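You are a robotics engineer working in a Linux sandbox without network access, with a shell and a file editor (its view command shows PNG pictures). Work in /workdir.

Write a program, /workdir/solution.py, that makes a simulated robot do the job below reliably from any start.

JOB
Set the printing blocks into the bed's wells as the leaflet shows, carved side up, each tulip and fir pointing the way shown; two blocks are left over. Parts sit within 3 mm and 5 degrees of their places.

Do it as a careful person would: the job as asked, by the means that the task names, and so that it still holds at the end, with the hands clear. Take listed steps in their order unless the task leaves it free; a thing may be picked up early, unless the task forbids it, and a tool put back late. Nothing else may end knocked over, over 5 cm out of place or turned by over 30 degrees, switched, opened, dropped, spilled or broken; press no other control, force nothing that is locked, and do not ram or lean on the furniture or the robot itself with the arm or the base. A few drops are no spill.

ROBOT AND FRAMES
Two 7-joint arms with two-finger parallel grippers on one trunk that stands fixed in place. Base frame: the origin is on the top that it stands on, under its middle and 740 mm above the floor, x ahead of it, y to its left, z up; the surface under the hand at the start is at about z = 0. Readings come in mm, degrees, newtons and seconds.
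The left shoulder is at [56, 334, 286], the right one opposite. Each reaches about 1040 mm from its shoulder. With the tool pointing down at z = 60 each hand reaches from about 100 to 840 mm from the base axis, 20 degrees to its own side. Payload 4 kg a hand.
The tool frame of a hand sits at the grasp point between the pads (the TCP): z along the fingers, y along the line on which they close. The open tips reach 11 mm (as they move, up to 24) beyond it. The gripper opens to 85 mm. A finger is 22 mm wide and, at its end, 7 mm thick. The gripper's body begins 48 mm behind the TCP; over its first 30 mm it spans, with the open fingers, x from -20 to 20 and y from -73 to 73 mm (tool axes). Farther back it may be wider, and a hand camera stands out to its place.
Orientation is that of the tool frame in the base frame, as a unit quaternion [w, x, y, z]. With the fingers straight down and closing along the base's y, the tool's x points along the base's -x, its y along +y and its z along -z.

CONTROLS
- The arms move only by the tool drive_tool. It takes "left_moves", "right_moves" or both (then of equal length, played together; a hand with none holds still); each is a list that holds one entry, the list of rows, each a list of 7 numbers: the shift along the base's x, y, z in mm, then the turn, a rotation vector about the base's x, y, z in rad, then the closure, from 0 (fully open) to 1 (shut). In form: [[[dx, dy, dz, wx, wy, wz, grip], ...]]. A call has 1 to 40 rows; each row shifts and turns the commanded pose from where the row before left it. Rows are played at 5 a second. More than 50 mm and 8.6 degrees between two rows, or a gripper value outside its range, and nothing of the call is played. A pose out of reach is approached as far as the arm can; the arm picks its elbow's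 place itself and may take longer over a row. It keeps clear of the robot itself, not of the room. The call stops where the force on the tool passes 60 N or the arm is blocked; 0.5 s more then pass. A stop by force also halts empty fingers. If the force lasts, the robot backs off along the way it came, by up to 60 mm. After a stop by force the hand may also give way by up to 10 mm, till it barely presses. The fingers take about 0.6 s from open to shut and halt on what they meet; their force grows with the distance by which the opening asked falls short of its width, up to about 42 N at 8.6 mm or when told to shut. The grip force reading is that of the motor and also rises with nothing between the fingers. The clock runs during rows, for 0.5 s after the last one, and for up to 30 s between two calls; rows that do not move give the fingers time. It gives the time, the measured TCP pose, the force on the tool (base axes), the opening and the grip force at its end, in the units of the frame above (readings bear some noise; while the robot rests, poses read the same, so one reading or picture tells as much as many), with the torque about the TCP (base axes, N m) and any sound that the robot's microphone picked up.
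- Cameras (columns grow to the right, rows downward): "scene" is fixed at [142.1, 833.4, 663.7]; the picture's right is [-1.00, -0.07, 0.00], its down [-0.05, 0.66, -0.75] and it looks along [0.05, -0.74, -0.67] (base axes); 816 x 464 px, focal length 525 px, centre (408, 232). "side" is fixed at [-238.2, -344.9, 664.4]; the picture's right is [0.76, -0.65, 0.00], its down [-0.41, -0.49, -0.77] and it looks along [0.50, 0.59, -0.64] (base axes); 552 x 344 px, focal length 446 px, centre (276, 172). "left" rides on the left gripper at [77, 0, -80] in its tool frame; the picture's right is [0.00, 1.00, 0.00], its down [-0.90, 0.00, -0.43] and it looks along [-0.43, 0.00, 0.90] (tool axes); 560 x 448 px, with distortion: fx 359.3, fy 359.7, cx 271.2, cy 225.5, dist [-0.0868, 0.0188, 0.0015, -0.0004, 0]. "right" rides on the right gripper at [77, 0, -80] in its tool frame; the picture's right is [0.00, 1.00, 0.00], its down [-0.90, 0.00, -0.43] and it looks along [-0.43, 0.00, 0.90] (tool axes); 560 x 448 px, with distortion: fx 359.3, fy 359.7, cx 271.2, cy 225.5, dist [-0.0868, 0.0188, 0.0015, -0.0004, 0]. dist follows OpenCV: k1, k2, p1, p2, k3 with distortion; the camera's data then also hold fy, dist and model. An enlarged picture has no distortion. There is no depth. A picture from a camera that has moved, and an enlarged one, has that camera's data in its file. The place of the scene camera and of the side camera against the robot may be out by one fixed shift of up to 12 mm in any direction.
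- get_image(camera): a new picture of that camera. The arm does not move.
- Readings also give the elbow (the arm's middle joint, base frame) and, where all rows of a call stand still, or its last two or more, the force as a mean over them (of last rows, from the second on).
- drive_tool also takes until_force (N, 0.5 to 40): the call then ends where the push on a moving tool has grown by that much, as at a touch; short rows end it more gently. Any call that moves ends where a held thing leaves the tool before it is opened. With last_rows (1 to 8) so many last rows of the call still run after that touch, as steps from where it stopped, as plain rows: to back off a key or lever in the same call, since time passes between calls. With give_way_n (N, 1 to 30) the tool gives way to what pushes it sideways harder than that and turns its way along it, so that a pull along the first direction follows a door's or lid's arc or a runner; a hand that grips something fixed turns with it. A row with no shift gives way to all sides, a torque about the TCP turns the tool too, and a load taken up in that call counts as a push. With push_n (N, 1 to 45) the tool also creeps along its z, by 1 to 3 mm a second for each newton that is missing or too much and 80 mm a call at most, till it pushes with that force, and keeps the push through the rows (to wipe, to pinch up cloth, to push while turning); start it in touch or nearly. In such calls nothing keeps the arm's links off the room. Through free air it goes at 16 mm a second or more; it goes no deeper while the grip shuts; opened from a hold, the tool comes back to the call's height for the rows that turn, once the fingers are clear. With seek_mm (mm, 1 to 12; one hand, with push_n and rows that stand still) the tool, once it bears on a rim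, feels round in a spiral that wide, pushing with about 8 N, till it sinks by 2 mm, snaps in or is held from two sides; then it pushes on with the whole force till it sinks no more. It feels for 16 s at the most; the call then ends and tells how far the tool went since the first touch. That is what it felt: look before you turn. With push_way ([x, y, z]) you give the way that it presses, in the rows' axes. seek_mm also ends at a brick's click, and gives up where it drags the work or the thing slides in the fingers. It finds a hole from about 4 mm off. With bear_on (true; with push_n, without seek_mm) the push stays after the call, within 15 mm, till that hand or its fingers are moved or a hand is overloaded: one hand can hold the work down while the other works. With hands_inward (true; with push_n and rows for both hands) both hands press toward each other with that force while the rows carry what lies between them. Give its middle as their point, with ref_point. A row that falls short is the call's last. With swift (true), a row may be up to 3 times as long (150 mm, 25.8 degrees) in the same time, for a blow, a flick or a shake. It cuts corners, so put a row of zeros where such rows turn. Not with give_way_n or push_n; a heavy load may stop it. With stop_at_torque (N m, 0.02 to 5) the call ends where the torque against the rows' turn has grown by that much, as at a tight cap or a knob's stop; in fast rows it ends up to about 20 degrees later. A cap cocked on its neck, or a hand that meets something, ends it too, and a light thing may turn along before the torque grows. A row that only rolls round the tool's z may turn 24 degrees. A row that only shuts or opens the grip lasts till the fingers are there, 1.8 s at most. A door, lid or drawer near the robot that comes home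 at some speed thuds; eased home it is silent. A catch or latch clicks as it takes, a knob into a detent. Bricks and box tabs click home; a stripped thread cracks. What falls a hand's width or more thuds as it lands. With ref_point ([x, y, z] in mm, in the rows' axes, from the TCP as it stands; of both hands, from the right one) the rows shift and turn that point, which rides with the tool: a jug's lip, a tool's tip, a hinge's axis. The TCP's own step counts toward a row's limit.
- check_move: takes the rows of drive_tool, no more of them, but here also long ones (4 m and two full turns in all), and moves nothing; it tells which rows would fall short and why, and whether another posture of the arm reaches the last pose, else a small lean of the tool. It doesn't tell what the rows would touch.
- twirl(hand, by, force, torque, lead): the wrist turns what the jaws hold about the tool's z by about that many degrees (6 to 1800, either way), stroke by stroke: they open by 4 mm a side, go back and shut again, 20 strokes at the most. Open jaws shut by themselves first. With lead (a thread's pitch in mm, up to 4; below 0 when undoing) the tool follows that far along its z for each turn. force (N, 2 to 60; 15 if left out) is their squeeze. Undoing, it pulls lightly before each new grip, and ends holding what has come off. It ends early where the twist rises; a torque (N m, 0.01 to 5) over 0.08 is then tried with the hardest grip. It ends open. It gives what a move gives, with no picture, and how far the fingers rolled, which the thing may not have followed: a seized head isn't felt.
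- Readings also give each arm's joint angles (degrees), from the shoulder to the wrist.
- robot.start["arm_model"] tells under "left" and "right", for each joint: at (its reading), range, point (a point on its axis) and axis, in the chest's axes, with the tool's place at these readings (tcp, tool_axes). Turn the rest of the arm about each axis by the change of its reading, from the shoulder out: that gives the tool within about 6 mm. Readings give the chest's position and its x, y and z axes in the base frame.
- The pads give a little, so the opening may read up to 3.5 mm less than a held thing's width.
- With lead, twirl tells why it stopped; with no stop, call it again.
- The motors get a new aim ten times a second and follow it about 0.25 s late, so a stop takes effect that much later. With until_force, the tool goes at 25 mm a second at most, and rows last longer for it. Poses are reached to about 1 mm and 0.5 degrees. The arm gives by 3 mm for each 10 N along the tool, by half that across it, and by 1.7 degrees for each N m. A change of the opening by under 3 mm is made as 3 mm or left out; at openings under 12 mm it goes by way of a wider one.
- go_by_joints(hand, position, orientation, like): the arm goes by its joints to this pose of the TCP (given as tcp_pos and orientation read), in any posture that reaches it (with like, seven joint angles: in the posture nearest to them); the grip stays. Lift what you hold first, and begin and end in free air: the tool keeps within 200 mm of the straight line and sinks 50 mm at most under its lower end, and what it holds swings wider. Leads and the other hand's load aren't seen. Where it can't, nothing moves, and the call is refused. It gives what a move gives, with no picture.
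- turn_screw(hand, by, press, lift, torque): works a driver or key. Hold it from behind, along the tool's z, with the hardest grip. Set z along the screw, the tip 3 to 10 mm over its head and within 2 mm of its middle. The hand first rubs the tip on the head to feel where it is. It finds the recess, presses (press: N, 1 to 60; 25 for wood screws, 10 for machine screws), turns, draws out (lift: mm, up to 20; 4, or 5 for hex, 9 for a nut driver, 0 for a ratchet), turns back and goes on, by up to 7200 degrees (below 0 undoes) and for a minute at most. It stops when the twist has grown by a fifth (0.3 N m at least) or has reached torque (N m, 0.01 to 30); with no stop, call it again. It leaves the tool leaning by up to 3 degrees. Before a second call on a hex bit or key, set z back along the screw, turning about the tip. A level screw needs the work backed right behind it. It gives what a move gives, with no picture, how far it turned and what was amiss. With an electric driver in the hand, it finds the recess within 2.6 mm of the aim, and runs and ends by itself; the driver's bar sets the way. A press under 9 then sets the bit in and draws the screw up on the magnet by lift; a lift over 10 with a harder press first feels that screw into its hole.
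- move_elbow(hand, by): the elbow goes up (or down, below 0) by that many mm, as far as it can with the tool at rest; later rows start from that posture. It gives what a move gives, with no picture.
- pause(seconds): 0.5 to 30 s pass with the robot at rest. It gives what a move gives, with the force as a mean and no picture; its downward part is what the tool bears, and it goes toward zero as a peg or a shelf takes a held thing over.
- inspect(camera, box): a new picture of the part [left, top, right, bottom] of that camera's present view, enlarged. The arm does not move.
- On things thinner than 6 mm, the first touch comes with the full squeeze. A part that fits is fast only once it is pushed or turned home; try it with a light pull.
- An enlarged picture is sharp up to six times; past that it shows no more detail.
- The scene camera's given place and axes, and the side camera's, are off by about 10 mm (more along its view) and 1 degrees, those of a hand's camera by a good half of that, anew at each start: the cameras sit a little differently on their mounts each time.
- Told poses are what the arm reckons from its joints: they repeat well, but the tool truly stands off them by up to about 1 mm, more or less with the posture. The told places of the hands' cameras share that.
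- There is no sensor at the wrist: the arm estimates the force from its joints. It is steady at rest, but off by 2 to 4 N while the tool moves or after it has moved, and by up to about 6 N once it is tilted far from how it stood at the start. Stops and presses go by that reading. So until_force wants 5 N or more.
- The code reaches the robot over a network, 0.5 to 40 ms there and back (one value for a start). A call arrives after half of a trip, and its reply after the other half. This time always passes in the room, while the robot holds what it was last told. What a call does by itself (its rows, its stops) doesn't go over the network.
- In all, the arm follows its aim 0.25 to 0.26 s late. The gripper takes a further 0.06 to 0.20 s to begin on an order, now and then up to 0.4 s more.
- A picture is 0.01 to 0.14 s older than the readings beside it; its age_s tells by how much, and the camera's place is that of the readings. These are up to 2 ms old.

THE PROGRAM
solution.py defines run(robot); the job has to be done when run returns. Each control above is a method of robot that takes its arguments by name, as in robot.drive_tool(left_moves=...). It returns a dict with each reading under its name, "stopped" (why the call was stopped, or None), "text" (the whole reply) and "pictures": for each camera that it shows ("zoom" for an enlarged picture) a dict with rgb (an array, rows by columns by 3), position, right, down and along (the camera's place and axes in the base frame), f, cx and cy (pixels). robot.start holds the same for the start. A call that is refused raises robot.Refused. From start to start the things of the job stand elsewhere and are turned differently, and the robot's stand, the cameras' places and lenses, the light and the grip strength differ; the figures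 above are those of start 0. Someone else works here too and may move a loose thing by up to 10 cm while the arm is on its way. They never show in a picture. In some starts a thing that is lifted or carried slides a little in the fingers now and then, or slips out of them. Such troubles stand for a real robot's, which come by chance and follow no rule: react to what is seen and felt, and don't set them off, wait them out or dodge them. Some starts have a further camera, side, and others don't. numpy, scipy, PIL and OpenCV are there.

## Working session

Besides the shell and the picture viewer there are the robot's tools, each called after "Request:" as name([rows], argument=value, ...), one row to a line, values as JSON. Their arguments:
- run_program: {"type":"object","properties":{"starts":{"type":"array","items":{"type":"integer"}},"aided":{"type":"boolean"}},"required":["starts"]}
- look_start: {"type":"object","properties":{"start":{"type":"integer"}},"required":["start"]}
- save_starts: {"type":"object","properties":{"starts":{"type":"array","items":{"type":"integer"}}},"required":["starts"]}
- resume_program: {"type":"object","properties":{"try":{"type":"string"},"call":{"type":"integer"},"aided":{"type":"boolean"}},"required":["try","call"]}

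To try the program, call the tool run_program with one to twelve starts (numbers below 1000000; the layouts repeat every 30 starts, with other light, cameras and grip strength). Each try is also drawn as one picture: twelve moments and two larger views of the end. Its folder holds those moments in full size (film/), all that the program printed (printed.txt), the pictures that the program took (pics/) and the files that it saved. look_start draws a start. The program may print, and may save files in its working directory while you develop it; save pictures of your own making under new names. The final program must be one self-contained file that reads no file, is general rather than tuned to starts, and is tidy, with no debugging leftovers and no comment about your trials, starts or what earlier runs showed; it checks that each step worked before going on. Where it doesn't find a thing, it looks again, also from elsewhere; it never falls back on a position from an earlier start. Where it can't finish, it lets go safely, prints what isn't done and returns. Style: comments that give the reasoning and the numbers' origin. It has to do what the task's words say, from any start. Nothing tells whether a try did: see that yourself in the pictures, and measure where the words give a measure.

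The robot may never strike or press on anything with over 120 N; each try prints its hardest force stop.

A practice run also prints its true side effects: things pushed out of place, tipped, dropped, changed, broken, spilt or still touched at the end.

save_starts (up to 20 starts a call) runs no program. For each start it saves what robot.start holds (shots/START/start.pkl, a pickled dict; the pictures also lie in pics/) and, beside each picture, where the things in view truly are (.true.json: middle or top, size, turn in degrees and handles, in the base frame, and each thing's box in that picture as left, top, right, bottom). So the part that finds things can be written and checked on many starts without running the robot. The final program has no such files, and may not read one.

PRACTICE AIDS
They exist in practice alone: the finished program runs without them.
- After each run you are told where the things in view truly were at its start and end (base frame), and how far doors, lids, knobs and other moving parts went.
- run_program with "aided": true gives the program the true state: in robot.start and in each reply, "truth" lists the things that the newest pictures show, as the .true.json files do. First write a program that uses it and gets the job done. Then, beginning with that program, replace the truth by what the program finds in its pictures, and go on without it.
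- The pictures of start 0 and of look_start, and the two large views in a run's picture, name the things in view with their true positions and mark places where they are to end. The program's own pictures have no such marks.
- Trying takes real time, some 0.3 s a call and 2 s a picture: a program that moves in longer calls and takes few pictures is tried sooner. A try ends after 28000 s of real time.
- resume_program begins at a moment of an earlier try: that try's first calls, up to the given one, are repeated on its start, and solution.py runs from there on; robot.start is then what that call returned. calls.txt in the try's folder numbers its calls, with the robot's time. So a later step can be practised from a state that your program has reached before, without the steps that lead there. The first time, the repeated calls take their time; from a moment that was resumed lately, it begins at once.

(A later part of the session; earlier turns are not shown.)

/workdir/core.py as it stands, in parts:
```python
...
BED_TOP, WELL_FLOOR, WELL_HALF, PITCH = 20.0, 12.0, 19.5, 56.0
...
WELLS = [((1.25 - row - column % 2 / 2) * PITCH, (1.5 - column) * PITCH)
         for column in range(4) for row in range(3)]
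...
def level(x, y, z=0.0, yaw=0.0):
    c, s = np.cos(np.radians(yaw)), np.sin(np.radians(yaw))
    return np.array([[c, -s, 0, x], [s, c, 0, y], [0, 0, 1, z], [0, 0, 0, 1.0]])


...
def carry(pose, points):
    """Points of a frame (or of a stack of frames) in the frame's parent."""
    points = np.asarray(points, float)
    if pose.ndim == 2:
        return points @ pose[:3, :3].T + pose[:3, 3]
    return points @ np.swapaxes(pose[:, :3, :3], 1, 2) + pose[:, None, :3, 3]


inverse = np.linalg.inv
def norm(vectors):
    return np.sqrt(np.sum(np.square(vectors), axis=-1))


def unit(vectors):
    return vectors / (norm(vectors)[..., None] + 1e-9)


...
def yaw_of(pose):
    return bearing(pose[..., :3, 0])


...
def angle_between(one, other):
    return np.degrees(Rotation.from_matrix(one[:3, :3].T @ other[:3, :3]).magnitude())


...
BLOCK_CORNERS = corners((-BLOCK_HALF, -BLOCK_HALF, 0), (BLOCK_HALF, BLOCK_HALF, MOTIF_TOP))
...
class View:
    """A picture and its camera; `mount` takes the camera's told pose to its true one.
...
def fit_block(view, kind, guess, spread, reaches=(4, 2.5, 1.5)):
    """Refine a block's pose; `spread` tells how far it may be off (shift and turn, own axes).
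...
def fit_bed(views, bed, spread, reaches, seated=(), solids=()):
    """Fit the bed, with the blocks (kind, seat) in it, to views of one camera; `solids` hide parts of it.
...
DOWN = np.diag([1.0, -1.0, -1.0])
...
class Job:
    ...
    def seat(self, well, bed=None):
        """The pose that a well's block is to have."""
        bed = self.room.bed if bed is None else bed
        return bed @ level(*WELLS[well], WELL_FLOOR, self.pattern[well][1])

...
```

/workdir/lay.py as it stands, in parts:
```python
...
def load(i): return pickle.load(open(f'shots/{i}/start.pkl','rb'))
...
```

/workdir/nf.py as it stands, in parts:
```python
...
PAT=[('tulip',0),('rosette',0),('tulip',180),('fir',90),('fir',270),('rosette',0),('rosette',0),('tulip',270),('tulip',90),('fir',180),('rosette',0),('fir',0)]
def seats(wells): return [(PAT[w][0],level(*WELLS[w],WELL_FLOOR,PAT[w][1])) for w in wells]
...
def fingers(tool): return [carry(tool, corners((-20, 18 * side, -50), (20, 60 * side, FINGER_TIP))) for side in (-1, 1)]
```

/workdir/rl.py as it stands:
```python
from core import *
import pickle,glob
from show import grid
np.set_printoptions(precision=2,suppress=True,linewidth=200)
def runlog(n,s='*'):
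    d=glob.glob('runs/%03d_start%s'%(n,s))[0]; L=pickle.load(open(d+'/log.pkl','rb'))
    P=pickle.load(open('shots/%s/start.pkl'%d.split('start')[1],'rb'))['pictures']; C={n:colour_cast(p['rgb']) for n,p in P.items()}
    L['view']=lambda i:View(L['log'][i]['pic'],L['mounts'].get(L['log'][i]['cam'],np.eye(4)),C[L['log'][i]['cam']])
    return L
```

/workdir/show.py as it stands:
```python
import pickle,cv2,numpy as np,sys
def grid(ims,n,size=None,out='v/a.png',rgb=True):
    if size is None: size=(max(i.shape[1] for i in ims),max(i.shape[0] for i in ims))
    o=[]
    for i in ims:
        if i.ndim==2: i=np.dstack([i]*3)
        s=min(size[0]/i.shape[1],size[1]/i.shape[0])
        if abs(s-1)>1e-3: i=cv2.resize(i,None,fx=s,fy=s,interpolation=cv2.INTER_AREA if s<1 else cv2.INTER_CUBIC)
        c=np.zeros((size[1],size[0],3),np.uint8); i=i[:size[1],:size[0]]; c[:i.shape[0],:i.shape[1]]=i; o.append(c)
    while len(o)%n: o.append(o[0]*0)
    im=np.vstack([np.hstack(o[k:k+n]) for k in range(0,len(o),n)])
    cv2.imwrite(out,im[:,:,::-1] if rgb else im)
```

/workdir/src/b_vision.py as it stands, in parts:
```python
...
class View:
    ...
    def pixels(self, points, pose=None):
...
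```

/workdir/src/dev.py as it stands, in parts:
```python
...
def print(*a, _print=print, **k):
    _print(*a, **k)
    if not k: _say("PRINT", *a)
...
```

```bash
cd /workdir; for s in 491 199; do grep -B9 -A3 "fingers missed" runs/024_start$s/dev.txt | grep -v "pic[0-9]" | cut -c1-190; grep LOCATED runs/024_start$s/dev.txt | cut -c1-200; echo; done; grep -E "measure_held|fit_bed|sits_in.*False|PRINT|push_n|plan_for|LOCATED" runs/024_start125/dev.txt | awk '/slipped/{f=1} f' | cut -c1-200 | head -60
```

```text
 110.3 plan_for well 4 fir cost 18 left from (339.1 -54.5 0.0 y144.6 t0.0) to (402.2 274.7 12.0 y-135.2 t0.0) st [-54. 475.  33. -71.  -0.   0.] open 56
 113.3   #93 drive left 10  [338.9 -54.8 102.9] q [ 34  41 -32  96  26  51  49] F [ 2  0 -2] w 55.9  
 113.3 identify rosette share 0.80 (252.9 138.0 -0.0 y-148.1 t0.0)
 113.3 notice f(340.5 -54.8 0.0 y144.3 t0.0) r(252.9 138.0 -0.0 y-148.1 t0.0) | known 9 hints [('f', 425, -23), ('t', 528, 643)]
 116.8   #95 drive left 4 {'until_force': 12} [340.6 -54.6  33.4] q [ 36  47 -28  99  31  41  45] F [ 1  0 -1] w 55.9  
 117.9   #96 drive left 1  [340.7 -54.6  33.6] q [ 36  47 -28  99  31  41  45] F [ 1  0 -1] w 0.0  
 119.2   #97 drive left 1  [340.7 -54.6  33.6] q [ 36  47 -28  99  31  41  45] F [ 1  0 -1] w 55.9  
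 120.6   #98 drive left 4  [341.  -54.1 104.1] q [ 33  40 -33  97  26  51  49] F [-1 -1 -1] w 55.9  
 120.6 PRINT Looking for the fir block, as the fingers missed it.
 121.7   #99 drive left 3  [341.1 -54.5 133.7] q [ 32  38 -34  95  25  55  50] F [ 0  0 -1] w 55.9  
 121.7 LOCATE fir [341.  -54.1   0. ]
 124.4   #101 drive right 10  [ 393.4 -276.7  479.5] q [ 25   8  12  67   6 110  56] F [0 0 0] w 85.2  
 129.9 LOCATED ['f(290.4 20.2 -0.0 y145.2 t0.0)'] TRUTH []

  40.7 notice f(554.7 -518.5 -0.0 y-112.9 t0.0) r(631.0 -278.7 0.0 y33.5 t0.0) r(508.0 -388.2 0.0 y-60.3 t0.0) | known 13 hints []
  40.7 plan_for well 0 tulip cost 17 right from (471.4 -480.2 0.0 y8.8 t0.0) to (380.1 -134.9 12.0 y45.2 t0.0) st [-20. 438.  33. -61.  -0.   0.] open 56
  45.9   #33 drive right 11  [ 471.3 -480.2  103.6] q [-14  32   9 105  -7  43 -54] F [-1  1  0] w 56.0  
  45.9 notice t(471.7 -479.1 0.0 y8.5 t0.0) f(555.3 -517.4 0.0 y-112.6 t0.0) f(321.5 -419.2 0.0 y99.0 t0.0) | known 13 hints []
  49.5   #35 drive right 4 {'until_force': 12} [ 471.7 -479.    33.1] q [-15  40   8 108  -9  32 -54] F [1 0 0] w 56.0  
  50.9   #36 drive right 1  [ 471.8 -479.    32.9] q [-15  40   8 108  -9  32 -54] F [1 0 0] w 0.0  
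  52.0   #37 drive right 1  [ 471.9 -479.    32.9] q [-15  40   8 108  -9  32 -54] F [1 0 0] w 56.4  
  53.3   #38 drive right 4  [ 471.7 -478.5  103.7] q [-13  32  10 105  -7  43 -55] F [ 1 -1  0] w 56.4  
  53.3 PRINT Looking for the tulip block, as the fingers missed it.
  54.5   #39 drive right 3  [ 471.6 -478.8  133.6] q [-12  29  11 103  -6  48 -56] F [ 0 -3 -2] w 56.4  
  54.5 LOCATE tulip [ 471.7 -478.5    0. ]
  56.2   #41 drive right 5  [ 471.4 -494.4  226.1] q [-13  22  12  94  -5  64 -63] F [2 0 0] w 85.2  
  58.4 LOCATED ['t(389.8 -483.0 0.0 y17.5 t0.0)', 't(556.5 -620.1 0.0 y-151.0 t0.0)'] TRUTH []

 190.4 PRINT Looking for the tulip block, as it slipped out of the fingers.
 197.3 LOCATED ['t(318.0 19.9 12.0 y-99.0 t0.0)'] TRUTH []
 197.3 plan_for well 7 tulip cost 12 right from (318.0 19.9 12.0 y-99.0 t0.0) to (319.7 22.0 12.0 y-89.9 t0.0) st [ 54. 435.  45. -63.   0.  -0.] open 46
 207.4 PRINT Looking for the tulip block, as the fingers missed it.
 214.2 LOCATED ['t(320.0 19.3 12.0 y-89.9 t0.0)'] TRUTH []
 214.2 plan_for well 7 tulip cost 26 right from (320.0 19.3 12.0 y-89.9 t0.0) to (319.7 22.0 12.0 y-89.9 t0.0) st [ 53. 435.  45.  37.   0.  -0.] open 46
 223.8 measure_held change [ 3.7  0.4 -1.  -0.  -9.4 -0.1] share 0.87
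 223.8 fit_bed count 188 moved (0.2 -0.1 0.3 y-0.1 t0.0)
 227.0 fit_bed count 162 moved (0.3 -0.3 0.4 y-0.1 t0.0)
 230.0 fit_bed count 249 moved (0.3 -0.4 -0.1 y-0.1 t0.0)
 230.0 plan_for well 8 tulip cost 27 right from (172.2 400.7 -0.0 y9.3 t0.0) to (263.7 21.9 12.0 y90.1 t0.0) st [ 79. 660.  35.  20. -15.  -0.] open 56
 248.6 PRINT Trying another way, as the right arm found no way.
 248.6 plan_for well 8 tulip cost 57 right from (172.2 400.7 -0.0 y9.3 t0.0) to (263.7 21.9 12.0 y90.1 t0.0) st [ 75. 565.  36.  24. -35.  -0.] open 56
 248.6 PRINT Trying another way, as the right arm found no way.
 248.6 plan_for well 8 tulip cost 72 right from (172.2 400.7 -0.0 y9.3 t0.0) to (263.7 21.9 12.0 y90.1 t0.0) st [ 77. 610.  36.  22. -25.  -0.] open 56
 248.6 PRINT Trying another way, as the right arm found no way.
 248.6 plan_for well 8 tulip cost 73 left from (172.2 400.7 -0.0 y9.3 t0.0) to (300.0 390.0 0.0 y30.0 t0.0) st [ 20. 270.  32. -11.  26.  -0.] open 56
 272.2 plan_for well 8 tulip cost 10 left from (299.1 389.7 0.0 y29.3 t0.0) to (263.6 20.6 12.0 y90.0 t0.0) st [ 14. 246.  33.  15.  -0.   0.] open 56
 287.2 measure_held change [ 0.1 -0.1  1.1  0.  -0.  -0. ] share 0.96
 287.2 fit_bed count 228 moved (0.2 1.0 0.7 y-0.1 t0.0)
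 290.7 fit_bed count 154 moved (0.4 1.4 0.6 y-0.1 t0.0)
 290.7 sits_at sits_in 8 False share 0.26 across 1.36 along -0.5 ang 34
 293.8   #225 drive left 12 {'push_n': 12} [263.9  21.4  43.5] q [  64   34   10  121  -13   26 -133] F [-2  3 11] w 38.0  
 296.5 fit_bed count 258 moved (0.3 1.0 0.6 y-0.1 t0.0)
 296.5 plan_for well 9 fir cost 23 left from (205.6 -163.1 0.0 y94.1 t0.0) to (347.6 -35.5 12.0 y180.0 t0.0) st [-74. 514.  33.  78.   0.  -0.] open 56
 310.3 measure_held change [-0.2 -0.5  1.4  0.  -0.  -0. ] share 0.91
 310.3 fit_bed count 134 moved (0.2 1.1 -0.0 y-0.2 t0.0)
 313.8 fit_bed count 67 moved (0.2 1.4 0.3 y-0.1 t0.0)
 313.8 sits_at sits_in 9 False share 0.12 across 1.48 along 0.5 ang 34
 316.9   #241 drive left 12 {'push_n': 12} [348.  -36.8  49.4] q [  61   41   14  102  -14   39 -129] F [-3  2 10] w 38.0  
 316.9 fit_bed count 74 moved (0.1 1.6 0.3 y-0.1 t0.0)
 316.9 sits_at sits_in 9 False share 0.16 across 1.11 along 0.7 ang 33
 333.8   #243 drive left 3 {'push_n': 10, 'seek_mm': 4} [348.2 -32.7  45.6] q [  60   41   14  102  -15   40 -127] F [-6 -3  7] w 38.0  [0.5, 4.1, -3.4]
 333.8 fit_bed count 61 moved (0.1 1.5 0.5 y0.1 t0.0)
 333.8 sits_at sits_in 9 False share 0.49 across 1.03 along 2.9 ang 36
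 335.2 PRINT Trying another way, as the block did not go into its well.
 343.1 plan_for well 9 fir cost 3 left from (360.5 -147.5 0.0 y179.6 t0.0) to (347.6 -35.5 12.0 y180.0 t0.0) st [-58. 564.  33. 147.   0.   0.] open 56
 352.9 measure_held change [-0.2 -0.6  1.2 -0.  -0.  -0.1] share 0.92
 352.9 fit_bed count 138 moved (0.1 1.2 -0.1 y-0.1 t0.0)
 356.4 fit_bed count 73 moved (0.2 1.4 0.3 y-0.1 t0.0)
 356.4 sits_at sits_in 9 False share 0.11 across 1.63 along 0.4 ang 33
 359.6   #265 drive left 12 {'push_n': 12} [347.9 -36.5  49. ] q [  62   41   16  102  -17   39 -126] F [-3  1 10] w 38.0  
 359.6 fit_bed count 66 moved (0.3 1.4 0.3 y-0.0 t0.0)
 359.6 sits_at sits_in 9 False share 0.22 across 0.94 along 1.6 ang 34
 376.5   #267 drive left 3 {'push_n': 10, 'seek_mm': 4} [346.9 -32.4  45.4] q [  63   41   17  103  -17   38 -126] F [11 -2  7] w 38.0  [-1.0, 3.9, -3.4]
 379.2 fit_bed count 173 moved (0.3 1.1 -0.2 y-0.1 t0.0)
 379.2 plan_for well 10 rosette cost 51 right from (154.2 245.6 -0.0 y47.8 t0.0) to (291.8 -34.1 12.0 y0.1 t0.0) st [  81.  583.   33. -123.    0.    0.] open 56
 405.7 measure_held change [-0.2 -0.4  0.2 -0.  -0.   0. ] share 0.97
 405.7 fit_bed count 82 moved (-0.4 0.1 -0.5 y-0.1 t0.0)
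 411.7 fit_bed count 170 moved (-0.4 0.7 -0.9 y0.0 t0.0)
 411.7 plan_for well 11 fir cost 37 left from (135.8 -173.7 0.0 y6.5 t0.1) to (235.6 -35.4 12.0 y-0.0 t0.0) st [-81. 509.  33.  88.   0.   0.] open 56
 440.5 measure_held change [ 0.6 -0.1  0.6 -0.   0.2 -0.1] share 0.98
 440.5 fit_bed count 129 moved (0.5 0.4 -0.0 y-0.3 t0.0)
 446.6 fit_bed count 160 moved (0.2 0.2 -0.1 y-0.2 t0.0)
 449.5 fit_bed count 606 moved (-1.0 -0.1 -0.5 y-0.0 t0.0)
 449.5 sits_at sits_in 7 False share 0.87 across 1.58 along 0.4 ang 10
 452.3 fit_bed count 485 moved (-0.7 0.0 0.0 y-0.1 t0.0)
 452.3 sits_at sits_in 7 False share 0.89 across 2.39 along 1.3 ang 7
 459.5 LOCATED ['t(321.6 22.3 20.0 y-94.5 t0.0)'] TRUTH []
 459.5 plan_for well 7 tulip cost 12 left from (321.6 22.3 20.0 y-94.5 t0.0) to (319.6 20.5 12.0 y-90.0 t0.0) st [-50. 404.  53. -45.  -0.  -0.] open 46
```

```bash
cd /workdir; awk '$1>=220 && $1<=231 || $1>=286 && $1<=336 || $1>=352 && $1<=380 || $1>459' runs/024_start125/dev.txt | grep -v "pic[0-9]\|notice\|identify\|sits_in.*True.*ang [0-9] *$\|fit_bed" | cut -c1-180 | head -90
```

```text
 221.3   #172 drive right 1  [319.4  23.3  52.6] q [ 56  38   4 107  -4  36  39] F [ 0 -1  0] w 38.0  
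 222.5   #173 drive right 3  [319.9  23.6  88.9] q [ 56  34   4 105  -4  42  38] F [0 0 2] w 38.0  
 223.8   #175 drive right 3  [318.7  22.   87.7] q [ 56  34   4 106  -3  41  39] F [2 1 1] w 38.0  
 223.8 measure_held change [ 3.7  0.4 -1.  -0.  -9.4 -0.1] share 0.87
 225.7   #177 drive right 4 {'until_force': 20} [319.5  19.4  62.5] q [ 46  34  -4 115  -9  25  49] F [-2 -1  0] w 38.0  
 227.0   #178 drive right 3 {'until_force': 20} [319.6  22.   50.7] q [ 46  35  -5 115  -9  22  49] F [-3 -2 15] w 38.0  
 227.0 sits_at sits_in 7 True share 0.77 across 0.71 along 3.1 ang 26
 228.7   #180 drive right 1  [319.4  22.1  50.6] q [ 46  36  -5 115  -9  22  49] F [ 0  0 -2] w 46.0  
 230.0   #181 drive right 4  [320.2   8.  112. ] q [ 44  27  -5 114  -8  32  48] F [-1 -1  0] w 46.0  
 230.0 sits_at sits_in 7 True share 0.91 across 0.48 along 1.3 ang 15
 230.0 plan_for well 8 tulip cost 27 right from (172.2 400.7 -0.0 y9.3 t0.0) to (263.7 21.9 12.0 y90.1 t0.0) st [ 79. 660.  35.  20. -15.  -0.] open 56
 230.0   #183 CHECK (row 3: the arm would meet the robot's body; short by 7.0 mm and 5.0 degrees; another posture of the arm reaches the last pose)
 230.0 travel TROUBLE the left arm found no way
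 287.2   #220 drive left 12  [263.5  20.4  89.3] q [  66   28   13  119  -10   34 -136] F [0 2 0] w 38.0  
 287.2 measure_held change [ 0.1 -0.1  1.1  0.  -0.  -0. ] share 0.96
 289.1   #222 drive left 3 {'until_force': 20} [262.9  22.1  61.6] q [  64   31   11  120  -12   30 -134] F [ 0 -1  1] w 38.0  
 290.7   #223 drive left 3 {'until_force': 20} [264.2  20.9  51.5] q [  64   32   10  121  -13   27 -134] F [ 0  0 -1] w 38.0 STOP row 3 (left hand): the force on the tool changed 
 290.7 sits_at sits_in 8 False share 0.26 across 1.36 along -0.5 ang 34
 293.8   #225 drive left 12 {'push_n': 12} [263.9  21.4  43.5] q [  64   34   10  121  -13   26 -133] F [-2  3 11] w 38.0  
 295.2   #226 drive left 1  [263.9  21.4  43.4] q [  64   34   10  121  -13   26 -133] F [1 0 0] w 46.0  
 296.5   #227 drive left 4  [264.5  21.  110. ] q [  67   25   14  118  -10   38 -136] F [ 1  0 -3] w 46.0  
 296.5 sits_at sits_in 8 True share 0.96 across 0.29 along 0.9 ang 24
 296.5 plan_for well 9 fir cost 23 left from (205.6 -163.1 0.0 y94.1 t0.0) to (347.6 -35.5 12.0 y180.0 t0.0) st [-74. 514.  33.  78.   0.  -0.] open 56
 300.3   #230 drive left 14  [ 205.2 -162.9  102.3] q [ 69  40  -8  89   7  52 -83] F [0 2 0] w 56.0  
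 303.9   #232 drive left 4 {'until_force': 12} [ 205.2 -163.    33.2] q [ 69  46  -7  92   8  42 -84] F [1 0 0] w 56.0  
 305.5   #233 drive left 1  [ 205.2 -163.2   33.1] q [ 69  46  -7  92   8  42 -84] F [1 0 0] w 38.0  
 306.9   #234 drive left 4  [ 205.3 -163.1   89.5] q [ 68  41  -9  90   8  49 -84] F [-1 -1 -2] w 38.0  
 310.3   #236 drive left 14  [347.4 -35.3  88.9] q [  61   36   15  100  -12   45 -131] F [-1  0 -1] w 38.0  
 310.3 measure_held change [-0.2 -0.5  1.4  0.  -0.  -0. ] share 0.91
 312.3   #238 drive left 3 {'until_force': 20} [347.2 -34.7  60.1] q [  60   39   14  102  -14   40 -129] F [ 0  0 -1] w 38.0  
 313.8   #239 drive left 3 {'until_force': 20} [348.  -35.5  52. ] q [  60   40   14  102  -14   39 -129] F [-1  2  1] w 38.0 STOP row 3 (left hand): the force on the tool changed 
 313.8 sits_at sits_in 9 False share 0.12 across 1.48 along 0.5 ang 34
 316.9   #241 drive left 12 {'push_n': 12} [348.  -36.8  49.4] q [  61   41   14  102  -14   39 -129] F [-3  2 10] w 38.0  
 316.9 sits_at sits_in 9 False share 0.16 across 1.11 along 0.7 ang 33
 333.8   #243 drive left 3 {'push_n': 10, 'seek_mm': 4} [348.2 -32.7  45.6] q [  60   41   14  102  -15   40 -127] F [-6 -3  7] w 38.0  [0.5, 4.1, -3.4]
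 333.8 sits_at sits_in 9 False share 0.49 across 1.03 along 2.9 ang 36
 335.2   #245 drive left 3  [350.4 -32.1  84.2] q [  62   37   16  101  -14   44 -129] F [-1  1 -2] w 38.0  
 335.2 set_in TROUBLE the block did not go into its well
 335.2 PRINT Trying another way, as the block did not go into its well.
 352.9   #260 drive left 5  [347.8 -34.3  89.9] q [  63   36   17  101  -15   45 -128] F [ 0 -2 -1] w 38.0  
 352.9 measure_held change [-0.2 -0.6  1.2 -0.  -0.  -0.1] share 0.92
 354.8   #262 drive left 3 {'until_force': 20} [347.2 -34.6  59.1] q [  63   40   17  102  -16   40 -128] F [0 0 1] w 38.0  
 356.4   #263 drive left 3 {'until_force': 20} [348.2 -36.1  52.3] q [  62   40   16  102  -17   40 -127] F [ 0  2 -1] w 38.0 STOP row 3 (left hand): the force on the tool changed 
 356.4 sits_at sits_in 9 False share 0.11 across 1.63 along 0.4 ang 33
 359.6   #265 drive left 12 {'push_n': 12} [347.9 -36.5  49. ] q [  62   41   16  102  -17   39 -126] F [-3  1 10] w 38.0  
 359.6 sits_at sits_in 9 False share 0.22 across 0.94 along 1.6 ang 34
 376.5   #267 drive left 3 {'push_n': 10, 'seek_mm': 4} [346.9 -32.4  45.4] q [  63   41   17  103  -17   38 -126] F [11 -2  7] w 38.0  [-1.0, 3.9, -3.4]
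 377.9   #268 drive left 1  [346.9 -32.4  45.3] q [  63   41   17  103  -17   38 -126] F [ 1  0 -1] w 46.0  
 379.2   #269 drive left 4  [337.  -29.9 110.3] q [  65   34   20  101  -15   48 -129] F [ 0  0 -2] w 46.0  
 379.2 sits_at sits_in 9 True share 0.92 across 0.56 along 1.4 ang 25
 379.2 plan_for well 10 rosette cost 51 right from (154.2 245.6 -0.0 y47.8 t0.0) to (291.8 -34.1 12.0 y0.1 t0.0) st [  81.  583.   33. -123.    0.    0.] open 56
 459.5   #315 drive left 16  [303.1 -38.3 226.9] q [ 36  36 -45  84  30  82  20] F [ 0  1 -1] w 84.8  
 459.5 look_at [319.7  22.   12. ] d320
 459.5 strongest_vote 2 views [509.7 -73.   26. ] 0.00
 459.5 LOCATED ['t(321.6 22.3 20.0 y-94.5 t0.0)'] TRUTH []
 459.5 plan_for well 7 tulip cost 12 left from (321.6 22.3 20.0 y-94.5 t0.0) to (319.6 20.5 12.0 y-90.0 t0.0) st [-50. 404.  53. -45.  -0.  -0.] open 46
 461.7   #318 drive left 5  [321.5  22.6 124.1] q [ 19  34 -43 109  30  49  16] F [0 1 2] w 46.0  
 465.8   #320 drive left 4 {'until_force': 12} [319.2  24.7  45.1] q [ 26  41 -34 114  38  37   5] F [ 0 -1  0] w 46.0  
 467.6   #321 drive left 1  [319.1  24.9  45.4] q [ 26  41 -34 114  38  36   5] F [0 0 1] w 38.0  
 468.8   #322 drive left 3  [319.   24.3  90. ] q [ 23  36 -38 112  33  43   9] F [-1 -1 -3] w 38.0  
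 470.0   #324 drive left 3  [319.4  21.4  88.3] q [ 24  37 -38 111  33  43   9] F [-2  0  0] w 38.0  
 470.0 measure_held change [  2.9  -0.1   0.9  -0.  -10.7  -0.1] share 0.77
 472.1   #326 drive left 4 {'until_force': 20} [319.4  16.7  61.6] q [ 33  44 -34 103  35  54   4] F [1 0 0] w 38.0  
 473.5   #327 drive left 3 {'until_force': 20} [318.2  18.9  45.9] q [ 33  45 -33 104  37  52   3] F [-2  2 11] w 38.0  
 473.5 sits_at sits_in 7 False share 0.27 across 0.63 along -0.2 ang 44
 476.8   #329 drive left 12 {'push_n': 12} [318.6  18.5  44. ] q [ 34  46 -32 104  37  52   3] F [2 2 9] w 38.0  
 478.7   #330 drive left 1  [318.5  18.7  44. ] q [ 34  46 -32 104  37  52   3] F [ 1  1 -1] w 46.0  
 480.0   #331 drive left 4  [317.4   4.7 109.1] q [ 33  40 -36  99  31  61   7] F [ 1  0 -2] w 46.0  
 480.0 sits_at sits_in 7 False share 0.58 across 3.69 along 1.8 ang 34
 480.0 PRINT Looking for the tulip block, as it is not seen sitting in its well.
 481.5   #333 drive left 3  [317.8   5.2 139.1] q [ 32  37 -38  98  29  65   9] F [ 0  1 -2] w 46.0  
 481.5 LOCATE tulip [317.4   4.7   0. ]
 483.1   #335 drive left 5  [320.2 -11.2 224.2] q [ 26  26 -40  95  18  65   5] F [ 0  1 -1] w 84.8  
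 483.1 look_at [317.4   4.7   0. ] d320
 483.1 strongest_vote 1 views [ 117.4 -195.3   26. ] 0.00
 487.4   #338 drive left 16  [373.1  35.  215.9] q [ 24  26 -16  93  -4  66 -68] F [-2 -1  0] w 84.8  
 487.4 look_at [317.4   4.7   0. ] d320
 487.4 strongest_vote 2 views [ 117.4 -195.3   26. ] 0.00
 487.4 LOCATED ['t(318.5 19.9 12.0 y-96.9 t0.0)'] TRUTH []
 487.4 plan_for well 7 tulip cost 37 left from (318.5 19.9 12.0 y-96.9 t0.0) to (319.6 20.5 12.0 y-90.0 t0.0) st [-42. 361.  47. 125.  12.   0.] open 46
 490.3   #341 drive left 9  [320.5  37.9 115.3] q [  36   24   -5  120  -16   30 -111] F [1 0 1] w 46.0  
 493.6   #343 drive left 4 {'until_force': 12} [320.5  27.4  55.3] q [  38   32   -6  123  -20   18 -113] F [2 0 0] w 46.0  
 495.1   #344 drive left 1  [320.   28.1  55.6] q [  37   32   -7  124  -20   17 -112] F [-2  0  1] w 38.0  
 496.2   #345 drive left 3  [320.5  27.3  92. ] q [  39   27   -4  122  -19   24 -114] F [ 1  0 -2] w 38.0  
 497.4   #347 drive left 3  [319.6  24.3  91.2] q [  40   27   -3  122  -19   24 -116] F [ 1  0 -1] w 38.0  
 497.4 measure_held change [  3.5   0.1  -0.5   0.  -12.4  -0.2] share 0.78
 499.5   #349 drive left 4 {'until_force': 20} [320.2  22.   64.6] q [  55   33    8  114   -7   34 -133] F [1 0 2] w 38.0  
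 500.8   #350 drive left 3 {'until_force': 20} [319.8  24.6  53.3] q [  55   35    7  114   -8   32 -132] F [-1  7 18] w 38.0  
 500.8 sits_at sits_in 7 False share 0.58 across 1.17 along 1.6 ang 34
 504.1   #352 drive left 12 {'push_n': 12} [319.9  22.4  53.2] q [  55   35    7  114   -8   32 -132] F [-1  2 11] w 38.0  
```

```bash
cd /workdir; awk '$1>=352 && $1<=380' runs/024_start125/dev.txt | grep "pic[0-9]" ; cat > t38.py <<'E'
from rl import *
import sys
L=runlog(24,125); ims=[]
for i in map(int,sys.argv[1:]):
    v=L['view'](i); t=v.told@inverse(L['eyes'][L['log'][i]['cam']]); print(i,t[:3,3],Rotation.from_matrix(t[:3,:3]@DOWN).as_euler('ZYX',degrees=True)); ims.append(v.rgb)
grid(ims,3)
E
awk '$1>=308 && $1<=336' runs/024_start125/dev.txt | grep "pic[0-9]"
```

```text
 352.9   #261 pic55 left
 356.4   #264 pic56 left
 359.6   #266 pic57 left
 379.2   #270 pic58 left
 310.3   #237 pic49 left
 313.8   #240 pic50 left
 316.9   #242 pic51 left
 333.8   #244 pic52 left
```

```bash
cd /workdir; python t38.py 49 50 51 52 57 58
```

```text
49 [347.57 -35.21  88.93] [90.17 -0.2   0.01]
50 [348.17 -35.37  51.86] [90.1   0.19 -0.12]
51 [347.92 -36.54  49.24] [90.14 -0.04  0.01]
52 [348.54 -32.26  45.7 ] [89.93 -0.38  1.28]
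57 [348.01 -36.33  48.81] [89.97  0.3  -0.07]
58 [337.05 -29.8  110.12] [90.29 -0.28  0.48]
```

View /workdir/v/a.png

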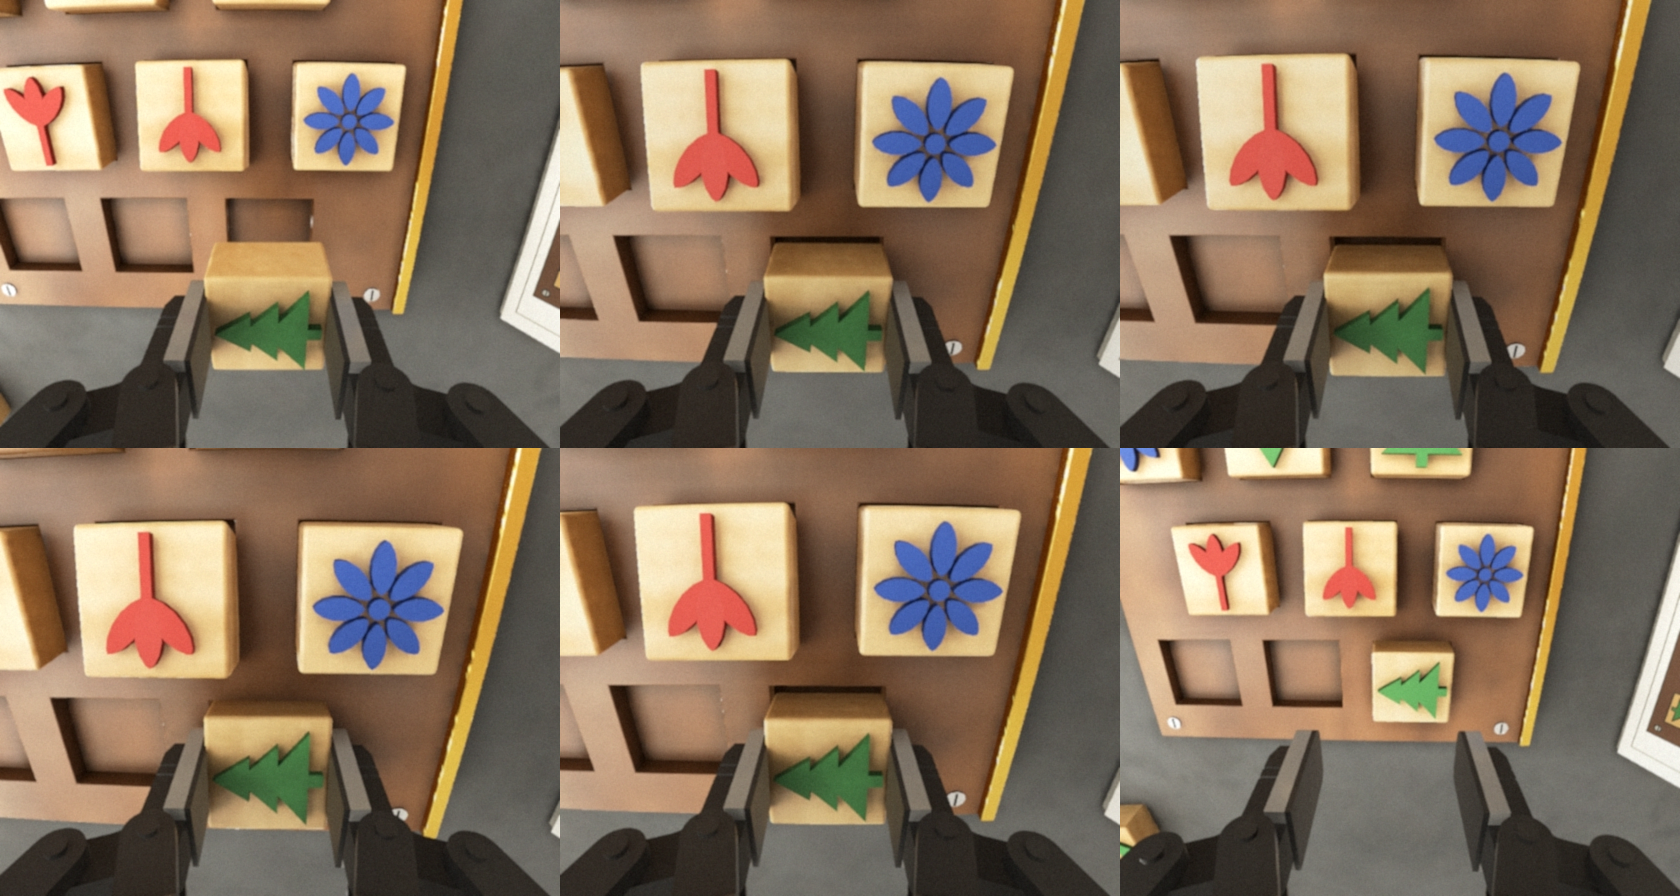

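```bash
cd /workdir; awk '$1>=190 && $1<=231 || $1>445' runs/024_start125/dev.txt | grep "pic[0-9]" | awk '{printf "%s:%s ",$1,$3}'; cat > t39.py <<'E'
from rl import *
import sys
L=runlog(int(sys.argv[1]),sys.argv[2]); P=np.array(eval(sys.argv[3]),float); ims=[]
for i in map(int,sys.argv[4:]):
    v=L['view'](i); c=v.pixels(P); h=int(48*359/norm(v.eye-P))
    im=cv2.getRectSubPix(v.rgb,(2*h,2*h),tuple(map(float,c))); im=cv2.resize(im,(320,320),interpolation=cv2.INTER_CUBIC); cv2.putText(im,str(i),(5,22),0,.8,(0,255,255),2); ims.append(im)
grid(ims,5)
E
```

```text
193.2:pic33 197.3:pic34 199.7:pic35 210.0:pic36 214.2:pic37 216.3:pic38 223.8:pic39 227.0:pic40 230.0:pic41 446.6:pic64 449.5:pic65 452.3:pic66 455.4:pic67 459.5:pic68 461.7:pic69 470.0:pic70 473.5:pic71 480.0:pic72 483.1:pic73 487.4:pic74 490.3:pic75 497.4:pic76 500.8:pic77 504.1:pic78 521.1:pic79 530.3:pic80 532.2:pic81 541.9:pic82 548.4:pic83 550.7:pic84 
```

```bash
cd /workdir; python t39.py 24 125 "(319,22,35)" 33 34 35 36 37 38 39 40 41 65 66 68 70 71 72 74 76 77 78 84
```

```text
(no output)
```

View /workdir/v/a.png

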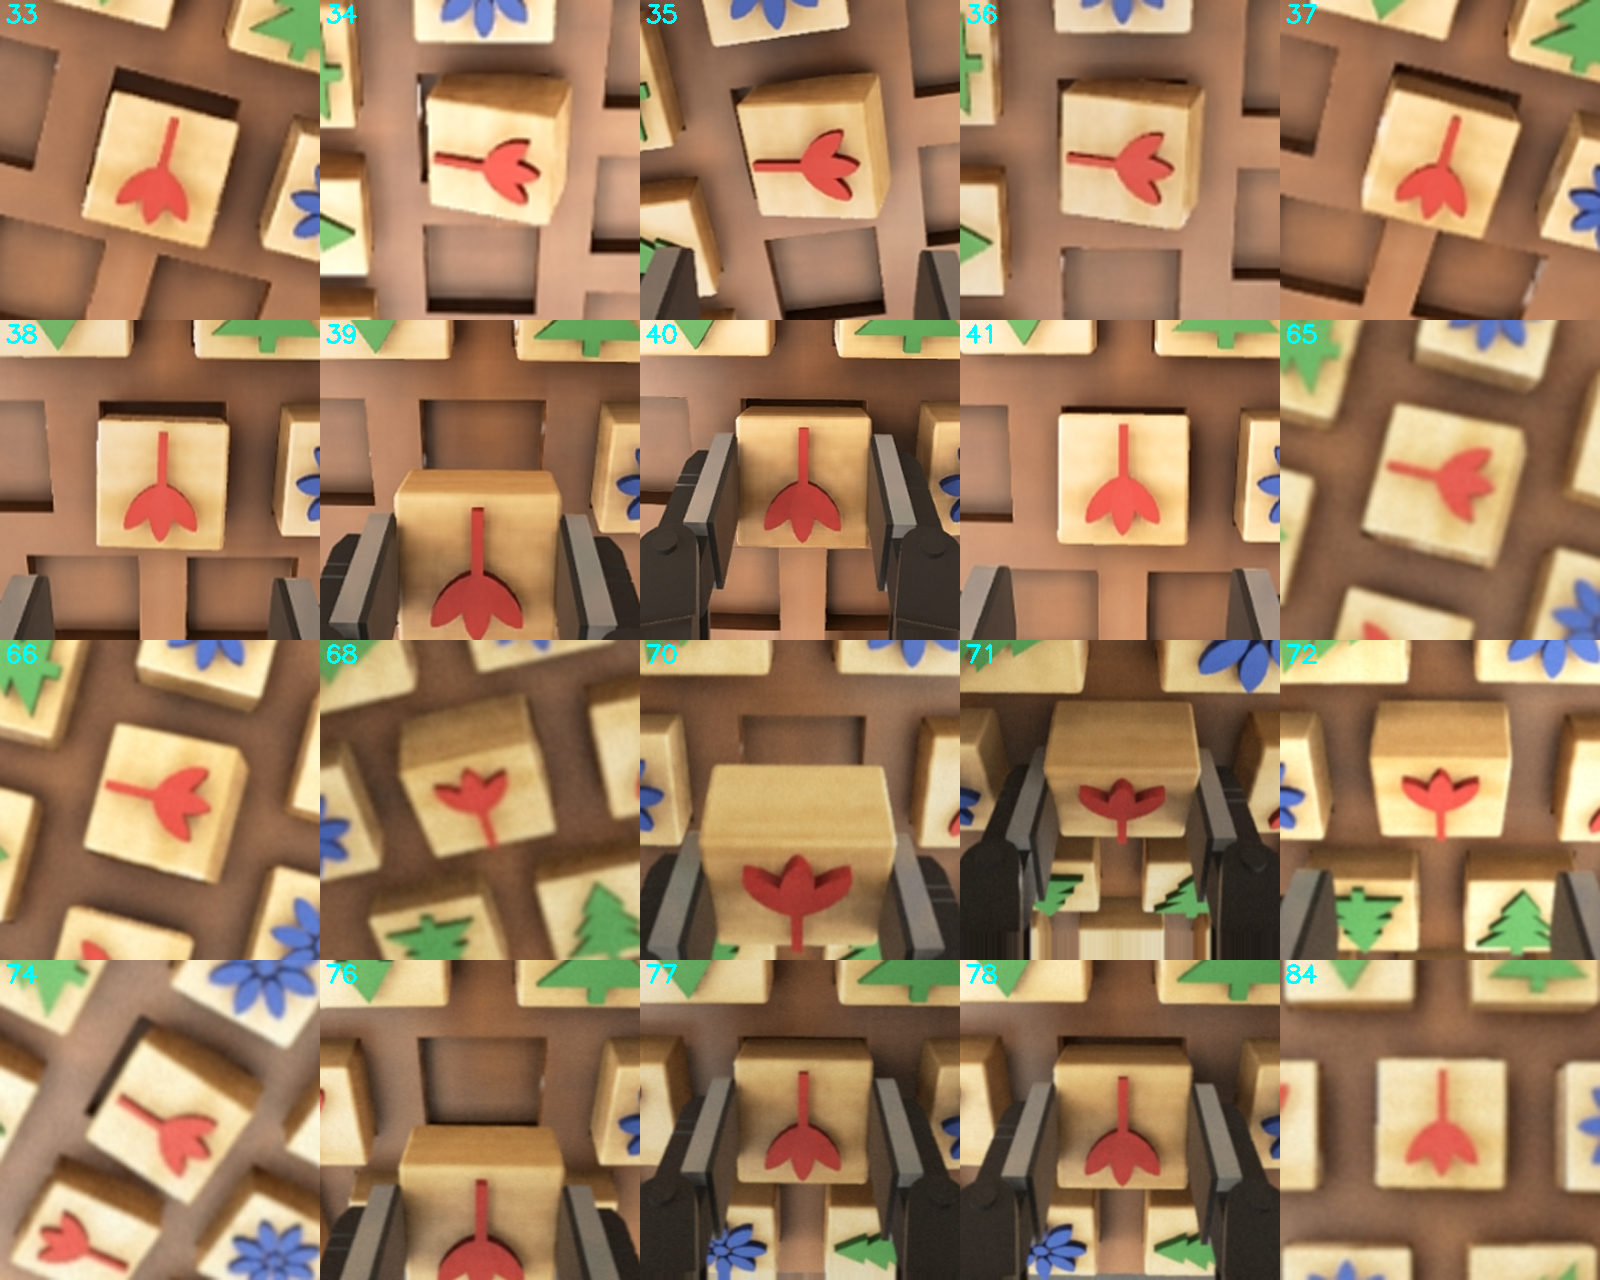

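```bash
cd /workdir
sed -i "s/m=re.search(r'sits_in (\\\\d+) (\\\\w+)',line)/m=re.search(r'sits_in (\\\\d+) (\\\\w+)',line)/" ins.py; python ins.py; cat > t40.py <<'E'
from nf import *
import core
ins,_=pickle.load(open('ins.pkl','rb'))
R=[]
for c in ins:
    v=View(c['pic'],c['mount'],np.zeros(2)); tool=v.told@inverse(c['eye']); bed=c['bed']; hold=c['guess']; kind=PAT[c['well']][0]
    yaw=90*round((c['yaw']-yaw_of(bed))/90); seat=level(*WELLS[c['well']],WELL_FLOOR,yaw)
    if norm(c['end'][:2]-(bed@seat@hold)[:2,3])>15: continue
    solids=[carry(tool@inverse(hold),BLOCK_CORNERS)]+fingers(tool)
    b,_,n=core.fit_bed([v],bed,(2.5,2.5,1,.3),(13,7,3.5,2),seats(c['filled']),solids)
    b0,_,n=core.fit_bed([v],bed,(2.5,2.5,.3,.3),(13,7,3.5,2),seats(c['filled']),solids)
    across=abs(np.round(hold[:3,1])); guess=tool@inverse(hold); rot=0.2+0.2*across
    fits=[(1,guess)]+[fit_block(v,kind,guess,sp,(6,4,2.5,1.5)) for sp in ([*(1-.5*across)[:2],3,*rot],[*(2-1.5*across)[:2],.3,*rot],[*(.3+.2*across)[:2],5,*rot])]
    fits.append(fit_block(v, kind, guess, [*(6 - 5.5 * across), *(0.3 + 8 * across)], (14, 9, 6, 4, 2.5, 1.5)))
    ax=unit(tool[:3,1]*[1,1,0]); fw=np.cross(ax,[0,0,1]); fw*=np.sign(fw@(v.eye-guess[:3,3])); B=np.array([fw,ax,[0,0,1]])
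    sight=unit(v.eye-carry(guess,(0,0,24)))
    R.append(dict(run=c['run'],i=c['i'],kind=kind,rem=c['remedies'],ang=np.degrees(np.arccos(sight[2])),share=[f[0] for f in fits],ch=np.array([B@(p[:3,3]-guess[:3,3]) for _,p in fits]),piv=angle_between(fits[-1][1],guess),
      res=np.array([[B@(c['end']-(bb@seat@inverse(p)@tool)[:3,3]) for _,p in fits] for bb in (b,b0)])))
pickle.dump(R,open('r40.pkl','wb'))
E
time python t40.py; cat > t41.py <<'E'
from nf import *
R=pickle.load(open('r40.pkl','rb'))
A=np.array([r['res'] for r in R]); C=np.array([r['ch'] for r in R]); ang=np.array([r['ang'] for r in R]); piv=np.array([r['piv'] for r in R])
slid=A[:,1,0,2]>2; ok=~slid&(piv<3)
print(len(R),slid.sum(),(piv>3).sum(),'ang',np.percentile(ang,[0,10,50,90,100]))
for b in range(2):
  for k,name in enumerate(('asgrip','cur','ztight','slide','free')):
    e=A[ok,b,k]; print(b,name,'mean',e.mean(0),'sd',e.std(0),'fw>1:',(abs(e[:,0])>1).sum(),'| change mean',C[ok,k].mean(0),'sd',C[ok,k].std(0))
np.set_printoptions(precision=1)
for r,s in zip(R,slid):
    if s or r['ch'][1,2]<-1.5 or r['piv']>3: print(r['run'],r['i'],r['kind'][0],'ang %d piv %.0f'%(r['ang'],r['piv']),'touch',r['res'][1,0],'ch',*r['ch'][1:4],np.round(r['share'][1:],2).tolist())
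E
python t41.py
```

```text
434 1007
426 22 2 ang [ 1.32 36.88 40.94 51.12 55.5 ]
0 asgrip mean [-0.25 -0.12 -0.49] sd [0.49 0.54 0.54] fw>1: 31 | change mean [0. 0. 0.] sd [0. 0. 0.]
0 cur mean [-0.    0.03  0.13] sd [0.44 0.37 0.62] fw>1: 8 | change mean [0.25 0.14 0.61] sd [0.29 0.39 0.56]
0 ztight mean [-0.46  0.03 -0.43] sd [0.55 0.38 0.53] fw>1: 69 | change mean [-0.21  0.14  0.06] sd [0.57 0.39 0.05]
0 slide mean [-0.2   0.03 -0.09] sd [0.47 0.38 0.72] fw>1: 17 | change mean [0.04 0.14 0.4 ] sd [0.05 0.39 0.69]
0 free mean [0.35 0.03 0.54] sd [0.55 0.38 0.64] fw>1: 44 | change mean [0.68 0.14 1.03] sd [0.65 0.38 0.6 ]
1 asgrip mean [-0.22 -0.12 -0.37] sd [0.49 0.55 0.47] fw>1: 24 | change mean [0. 0. 0.] sd [0. 0. 0.]
1 cur mean [0.03 0.03 0.25] sd [0.43 0.38 0.57] fw>1: 6 | change mean [0.25 0.14 0.61] sd [0.29 0.39 0.56]
1 ztight mean [-0.43  0.03 -0.31] sd [0.55 0.38 0.46] fw>1: 62 | change mean [-0.21  0.14  0.06] sd [0.57 0.39 0.05]
1 slide mean [-0.16  0.03  0.03] sd [0.46 0.38 0.68] fw>1: 13 | change mean [0.04 0.14 0.4 ] sd [0.05 0.39 0.69]
1 free mean [0.39 0.04 0.66] sd [0.55 0.38 0.59] fw>1: 51 | change mean [0.68 0.14 1.03] sd [0.65 0.38 0.6 ]
013_start15 36 t ang 40 piv 0 touch [-0.7 -0.6  5.8] ch [-0.1  0.2  0.4] [-0.4  0.3  0. ] [-0.   0.2  0.5] [0.1, 0.1, 0.07, 1.0]
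013_start9 11 t ang 40 piv 0 touch [-0.4  0.5  3.7] ch [ 0.6 -0.4 -2.6] [ 2.7 -0.4 -0.1] [ 0.1 -0.4 -3.2] [1.0, 0.98, 1.0, 1.0]
013_start9 29 r ang 51 piv 1 touch [-1.   0.4  2.1] ch [ 0.3 -0.3 -2.1] [ 2.8 -0.3 -0.1] [ 0.  -0.3 -2.4] [0.97, 0.97, 0.94, 1.0]
014_start25 50 t ang 41 piv 0 touch [-0.7 -0.4  2.3] ch [ 0.7  0.2 -1.6] [ 2.   0.1 -0.1] [ 0.1  0.2 -2.3] [1.0, 1.0, 1.0, 1.0]
014_start25 179 f ang 41 piv 0 touch [-1.  -0.7  1.2] ch [ 0.7  0.3 -2.1] [ 2.6  0.2 -0.1] [ 0.1  0.3 -2.7] [0.98, 0.98, 0.98, 0.98]
014_start29 28 t ang 41 piv 1 touch [-1.6 -0.1  1.8] ch [ 0.8  0.3 -2.2] [ 2.6  0.2 -0.1] [ 0.1  0.3 -3. ] [0.95, 1.0, 0.9, 1.0]
020_start1044 29 r ang 40 piv 1 touch [-0.3  0.3  1.2] ch [ 0.3  0.2 -1.6] [ 1.6  0.2 -0.1] [ 0.   0.2 -1.9] [0.95, 0.95, 0.95, 0.95]
020_start1044 32 t ang 40 piv 1 touch [-0.4 -0.4  4.3] ch [ 0.6  0.1 -4.2] [ 3.8  0.1 -0.1] [ 0.1  0.1 -4.9] [0.96, 0.91, 0.96, 0.98]
020_start1058 44 r ang 22 piv 2 touch [0.4 0.4 4. ] ch [ 0.7  0.  -2.8] [ 1.8  0.  -0.1] [ 0.1  0.1 -4.3] [1.0, 1.0, 1.0, 1.0]
020_start1071 11 t ang 24 piv 1 touch [-0.2 -0.5  6.7] ch [ 1.1  0.2 -4.2] [ 2.9  0.2 -0.1] [ 0.1  0.2 -6.4] [0.98, 0.86, 0.95, 1.0]
020_start1071 33 r ang 41 piv 1 touch [-0.6 -0.6  2.4] ch [ 0.4 -0.2 -2.1] [ 2.1 -0.3 -0.1] [ 0.  -0.2 -2.4] [1.0, 1.0, 1.0, 1.0]
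020_start1092 14 r ang 39 piv 0 touch [ 0.2 -0.2  2. ] ch [ 0.4  0.4 -1.7] [ 1.7  0.5 -0.1] [ 0.   0.3 -2.1] [0.97, 1.0, 0.97, 1.0]
022_start125 17 t ang 41 piv 0 touch [-0.8  0.1  3.3] ch [ 0.7  0.3 -2.3] [ 2.5  0.4 -0.1] [ 0.1  0.3 -3.1] [1.0, 1.0, 1.0, 1.0]
022_start125 26 r ang 41 piv 1 touch [-0.2 -0.6  5.1] ch [-0.1  0.   0.4] [ 0.8  0.3 -0. ] [0.  0.2 0.4] [0.11, 0.11, 0.14, 1.0]
022_start125 37 t ang 42 piv 1 touch [ 0.3 -0.5  2.4] ch [ 0.4 -0.  -1. ] [ 1.2  0.  -0.1] [ 0.  -0.  -1.4] [0.98, 0.98, 0.96, 1.0]
022_start199 61 t ang 40 piv 2 touch [3.8 0.6 6.5] ch [-0.5 -0.7 -2.8] [ 1.7 -0.4 -0.1] [-0.  -0.6 -2.5] [0.82, 0.53, 0.73, 0.98]
022_start246 44 r ang 51 piv 0 touch [-0.3  0.3  3.1] ch [ 0.4 -0.3 -2.4] [ 3.1 -0.4 -0.2] [ 0.  -0.3 -2.6] [0.97, 1.0, 0.97, 0.97]
022_start491 14 r ang 42 piv 0 touch [-0.1 -0.2  2. ] ch [ 0.4  0.  -1.8] [ 1.9  0.1 -0.1] [ 0.  -0.  -2.2] [0.97, 1.0, 0.97, 1.0]
022_start491 17 t ang 42 piv 0 touch [ 0.  -0.1  3.8] ch [ 0.7  0.  -3.1] [ 3.4  0.1 -0.1] [ 0.   0.  -3.9] [1.0, 0.95, 1.0, 1.0]
024_start125 20 f ang 40 piv 1 touch [ 0.2 -0.1  5.8] ch [-0.1 -0.1  0.1] [-0.1 -0.1  0. ] [-0.  -0.1  0.1] [0.27, 0.29, 0.29, 0.98]
024_start125 39 t ang 41 piv 9 touch [ 0.4 -0.2  5.8] ch [ 0.1  0.4 -0.4] [ 0.4  0.4 -0. ] [ 0.   0.4 -0.5] [0.67, 0.7, 0.7, 0.87]
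024_start125 70 t ang 41 piv 11 touch [ 2.3 -0.2 -1.7] ch [-0.5  0.1  3.5] [-3.3  0.1  0.1] [-0.   0.1  4.1] [0.52, 0.48, 0.48, 0.77]
024_start246 20 f ang 39 piv 1 touch [-1.1 -0.7  5.5] ch [ 0.  -0.1 -0.4] [ 0.3 -0.1 -0. ] [ 0.   0.  -0.9] [0.03, 0.03, 0.03, 0.93]
024_start246 33 t ang 40 piv 1 touch [-0.4 -0.5  3.1] ch [ 0.   0.  -0.4] [-0.6 -0.1  0. ] [-0.   0.1 -0.4] [0.05, 0.05, 0.05, 1.0]
024_start246 43 f ang 39 piv 1 touch [-0.4 -0.1  3. ] ch [ 1.   0.5 -2.9] [ 3.3  0.5 -0.1] [ 0.1  0.5 -3.9] [1.0, 1.0, 0.98, 1.0]
024_start491 17 t ang 42 piv 3 touch [-2.1  0.5  5. ] ch [-0.2 -0.   1.8] [-0.8  0.1  0. ] [0.  0.1 0.8] [0.05, 0.02, 0.02, 1.0]
024_start491 40 t ang 42 piv 2 touch [0.8 0.7 7.1] ch [ 0.3 -0.3 -2.3] [ 2.1 -0.2 -0. ] [ 0.  -0.3 -2.7] [0.36, 0.33, 0.36, 1.0]
real	2m22.144s
user	2m20.106s
sys	0m2.099s
```

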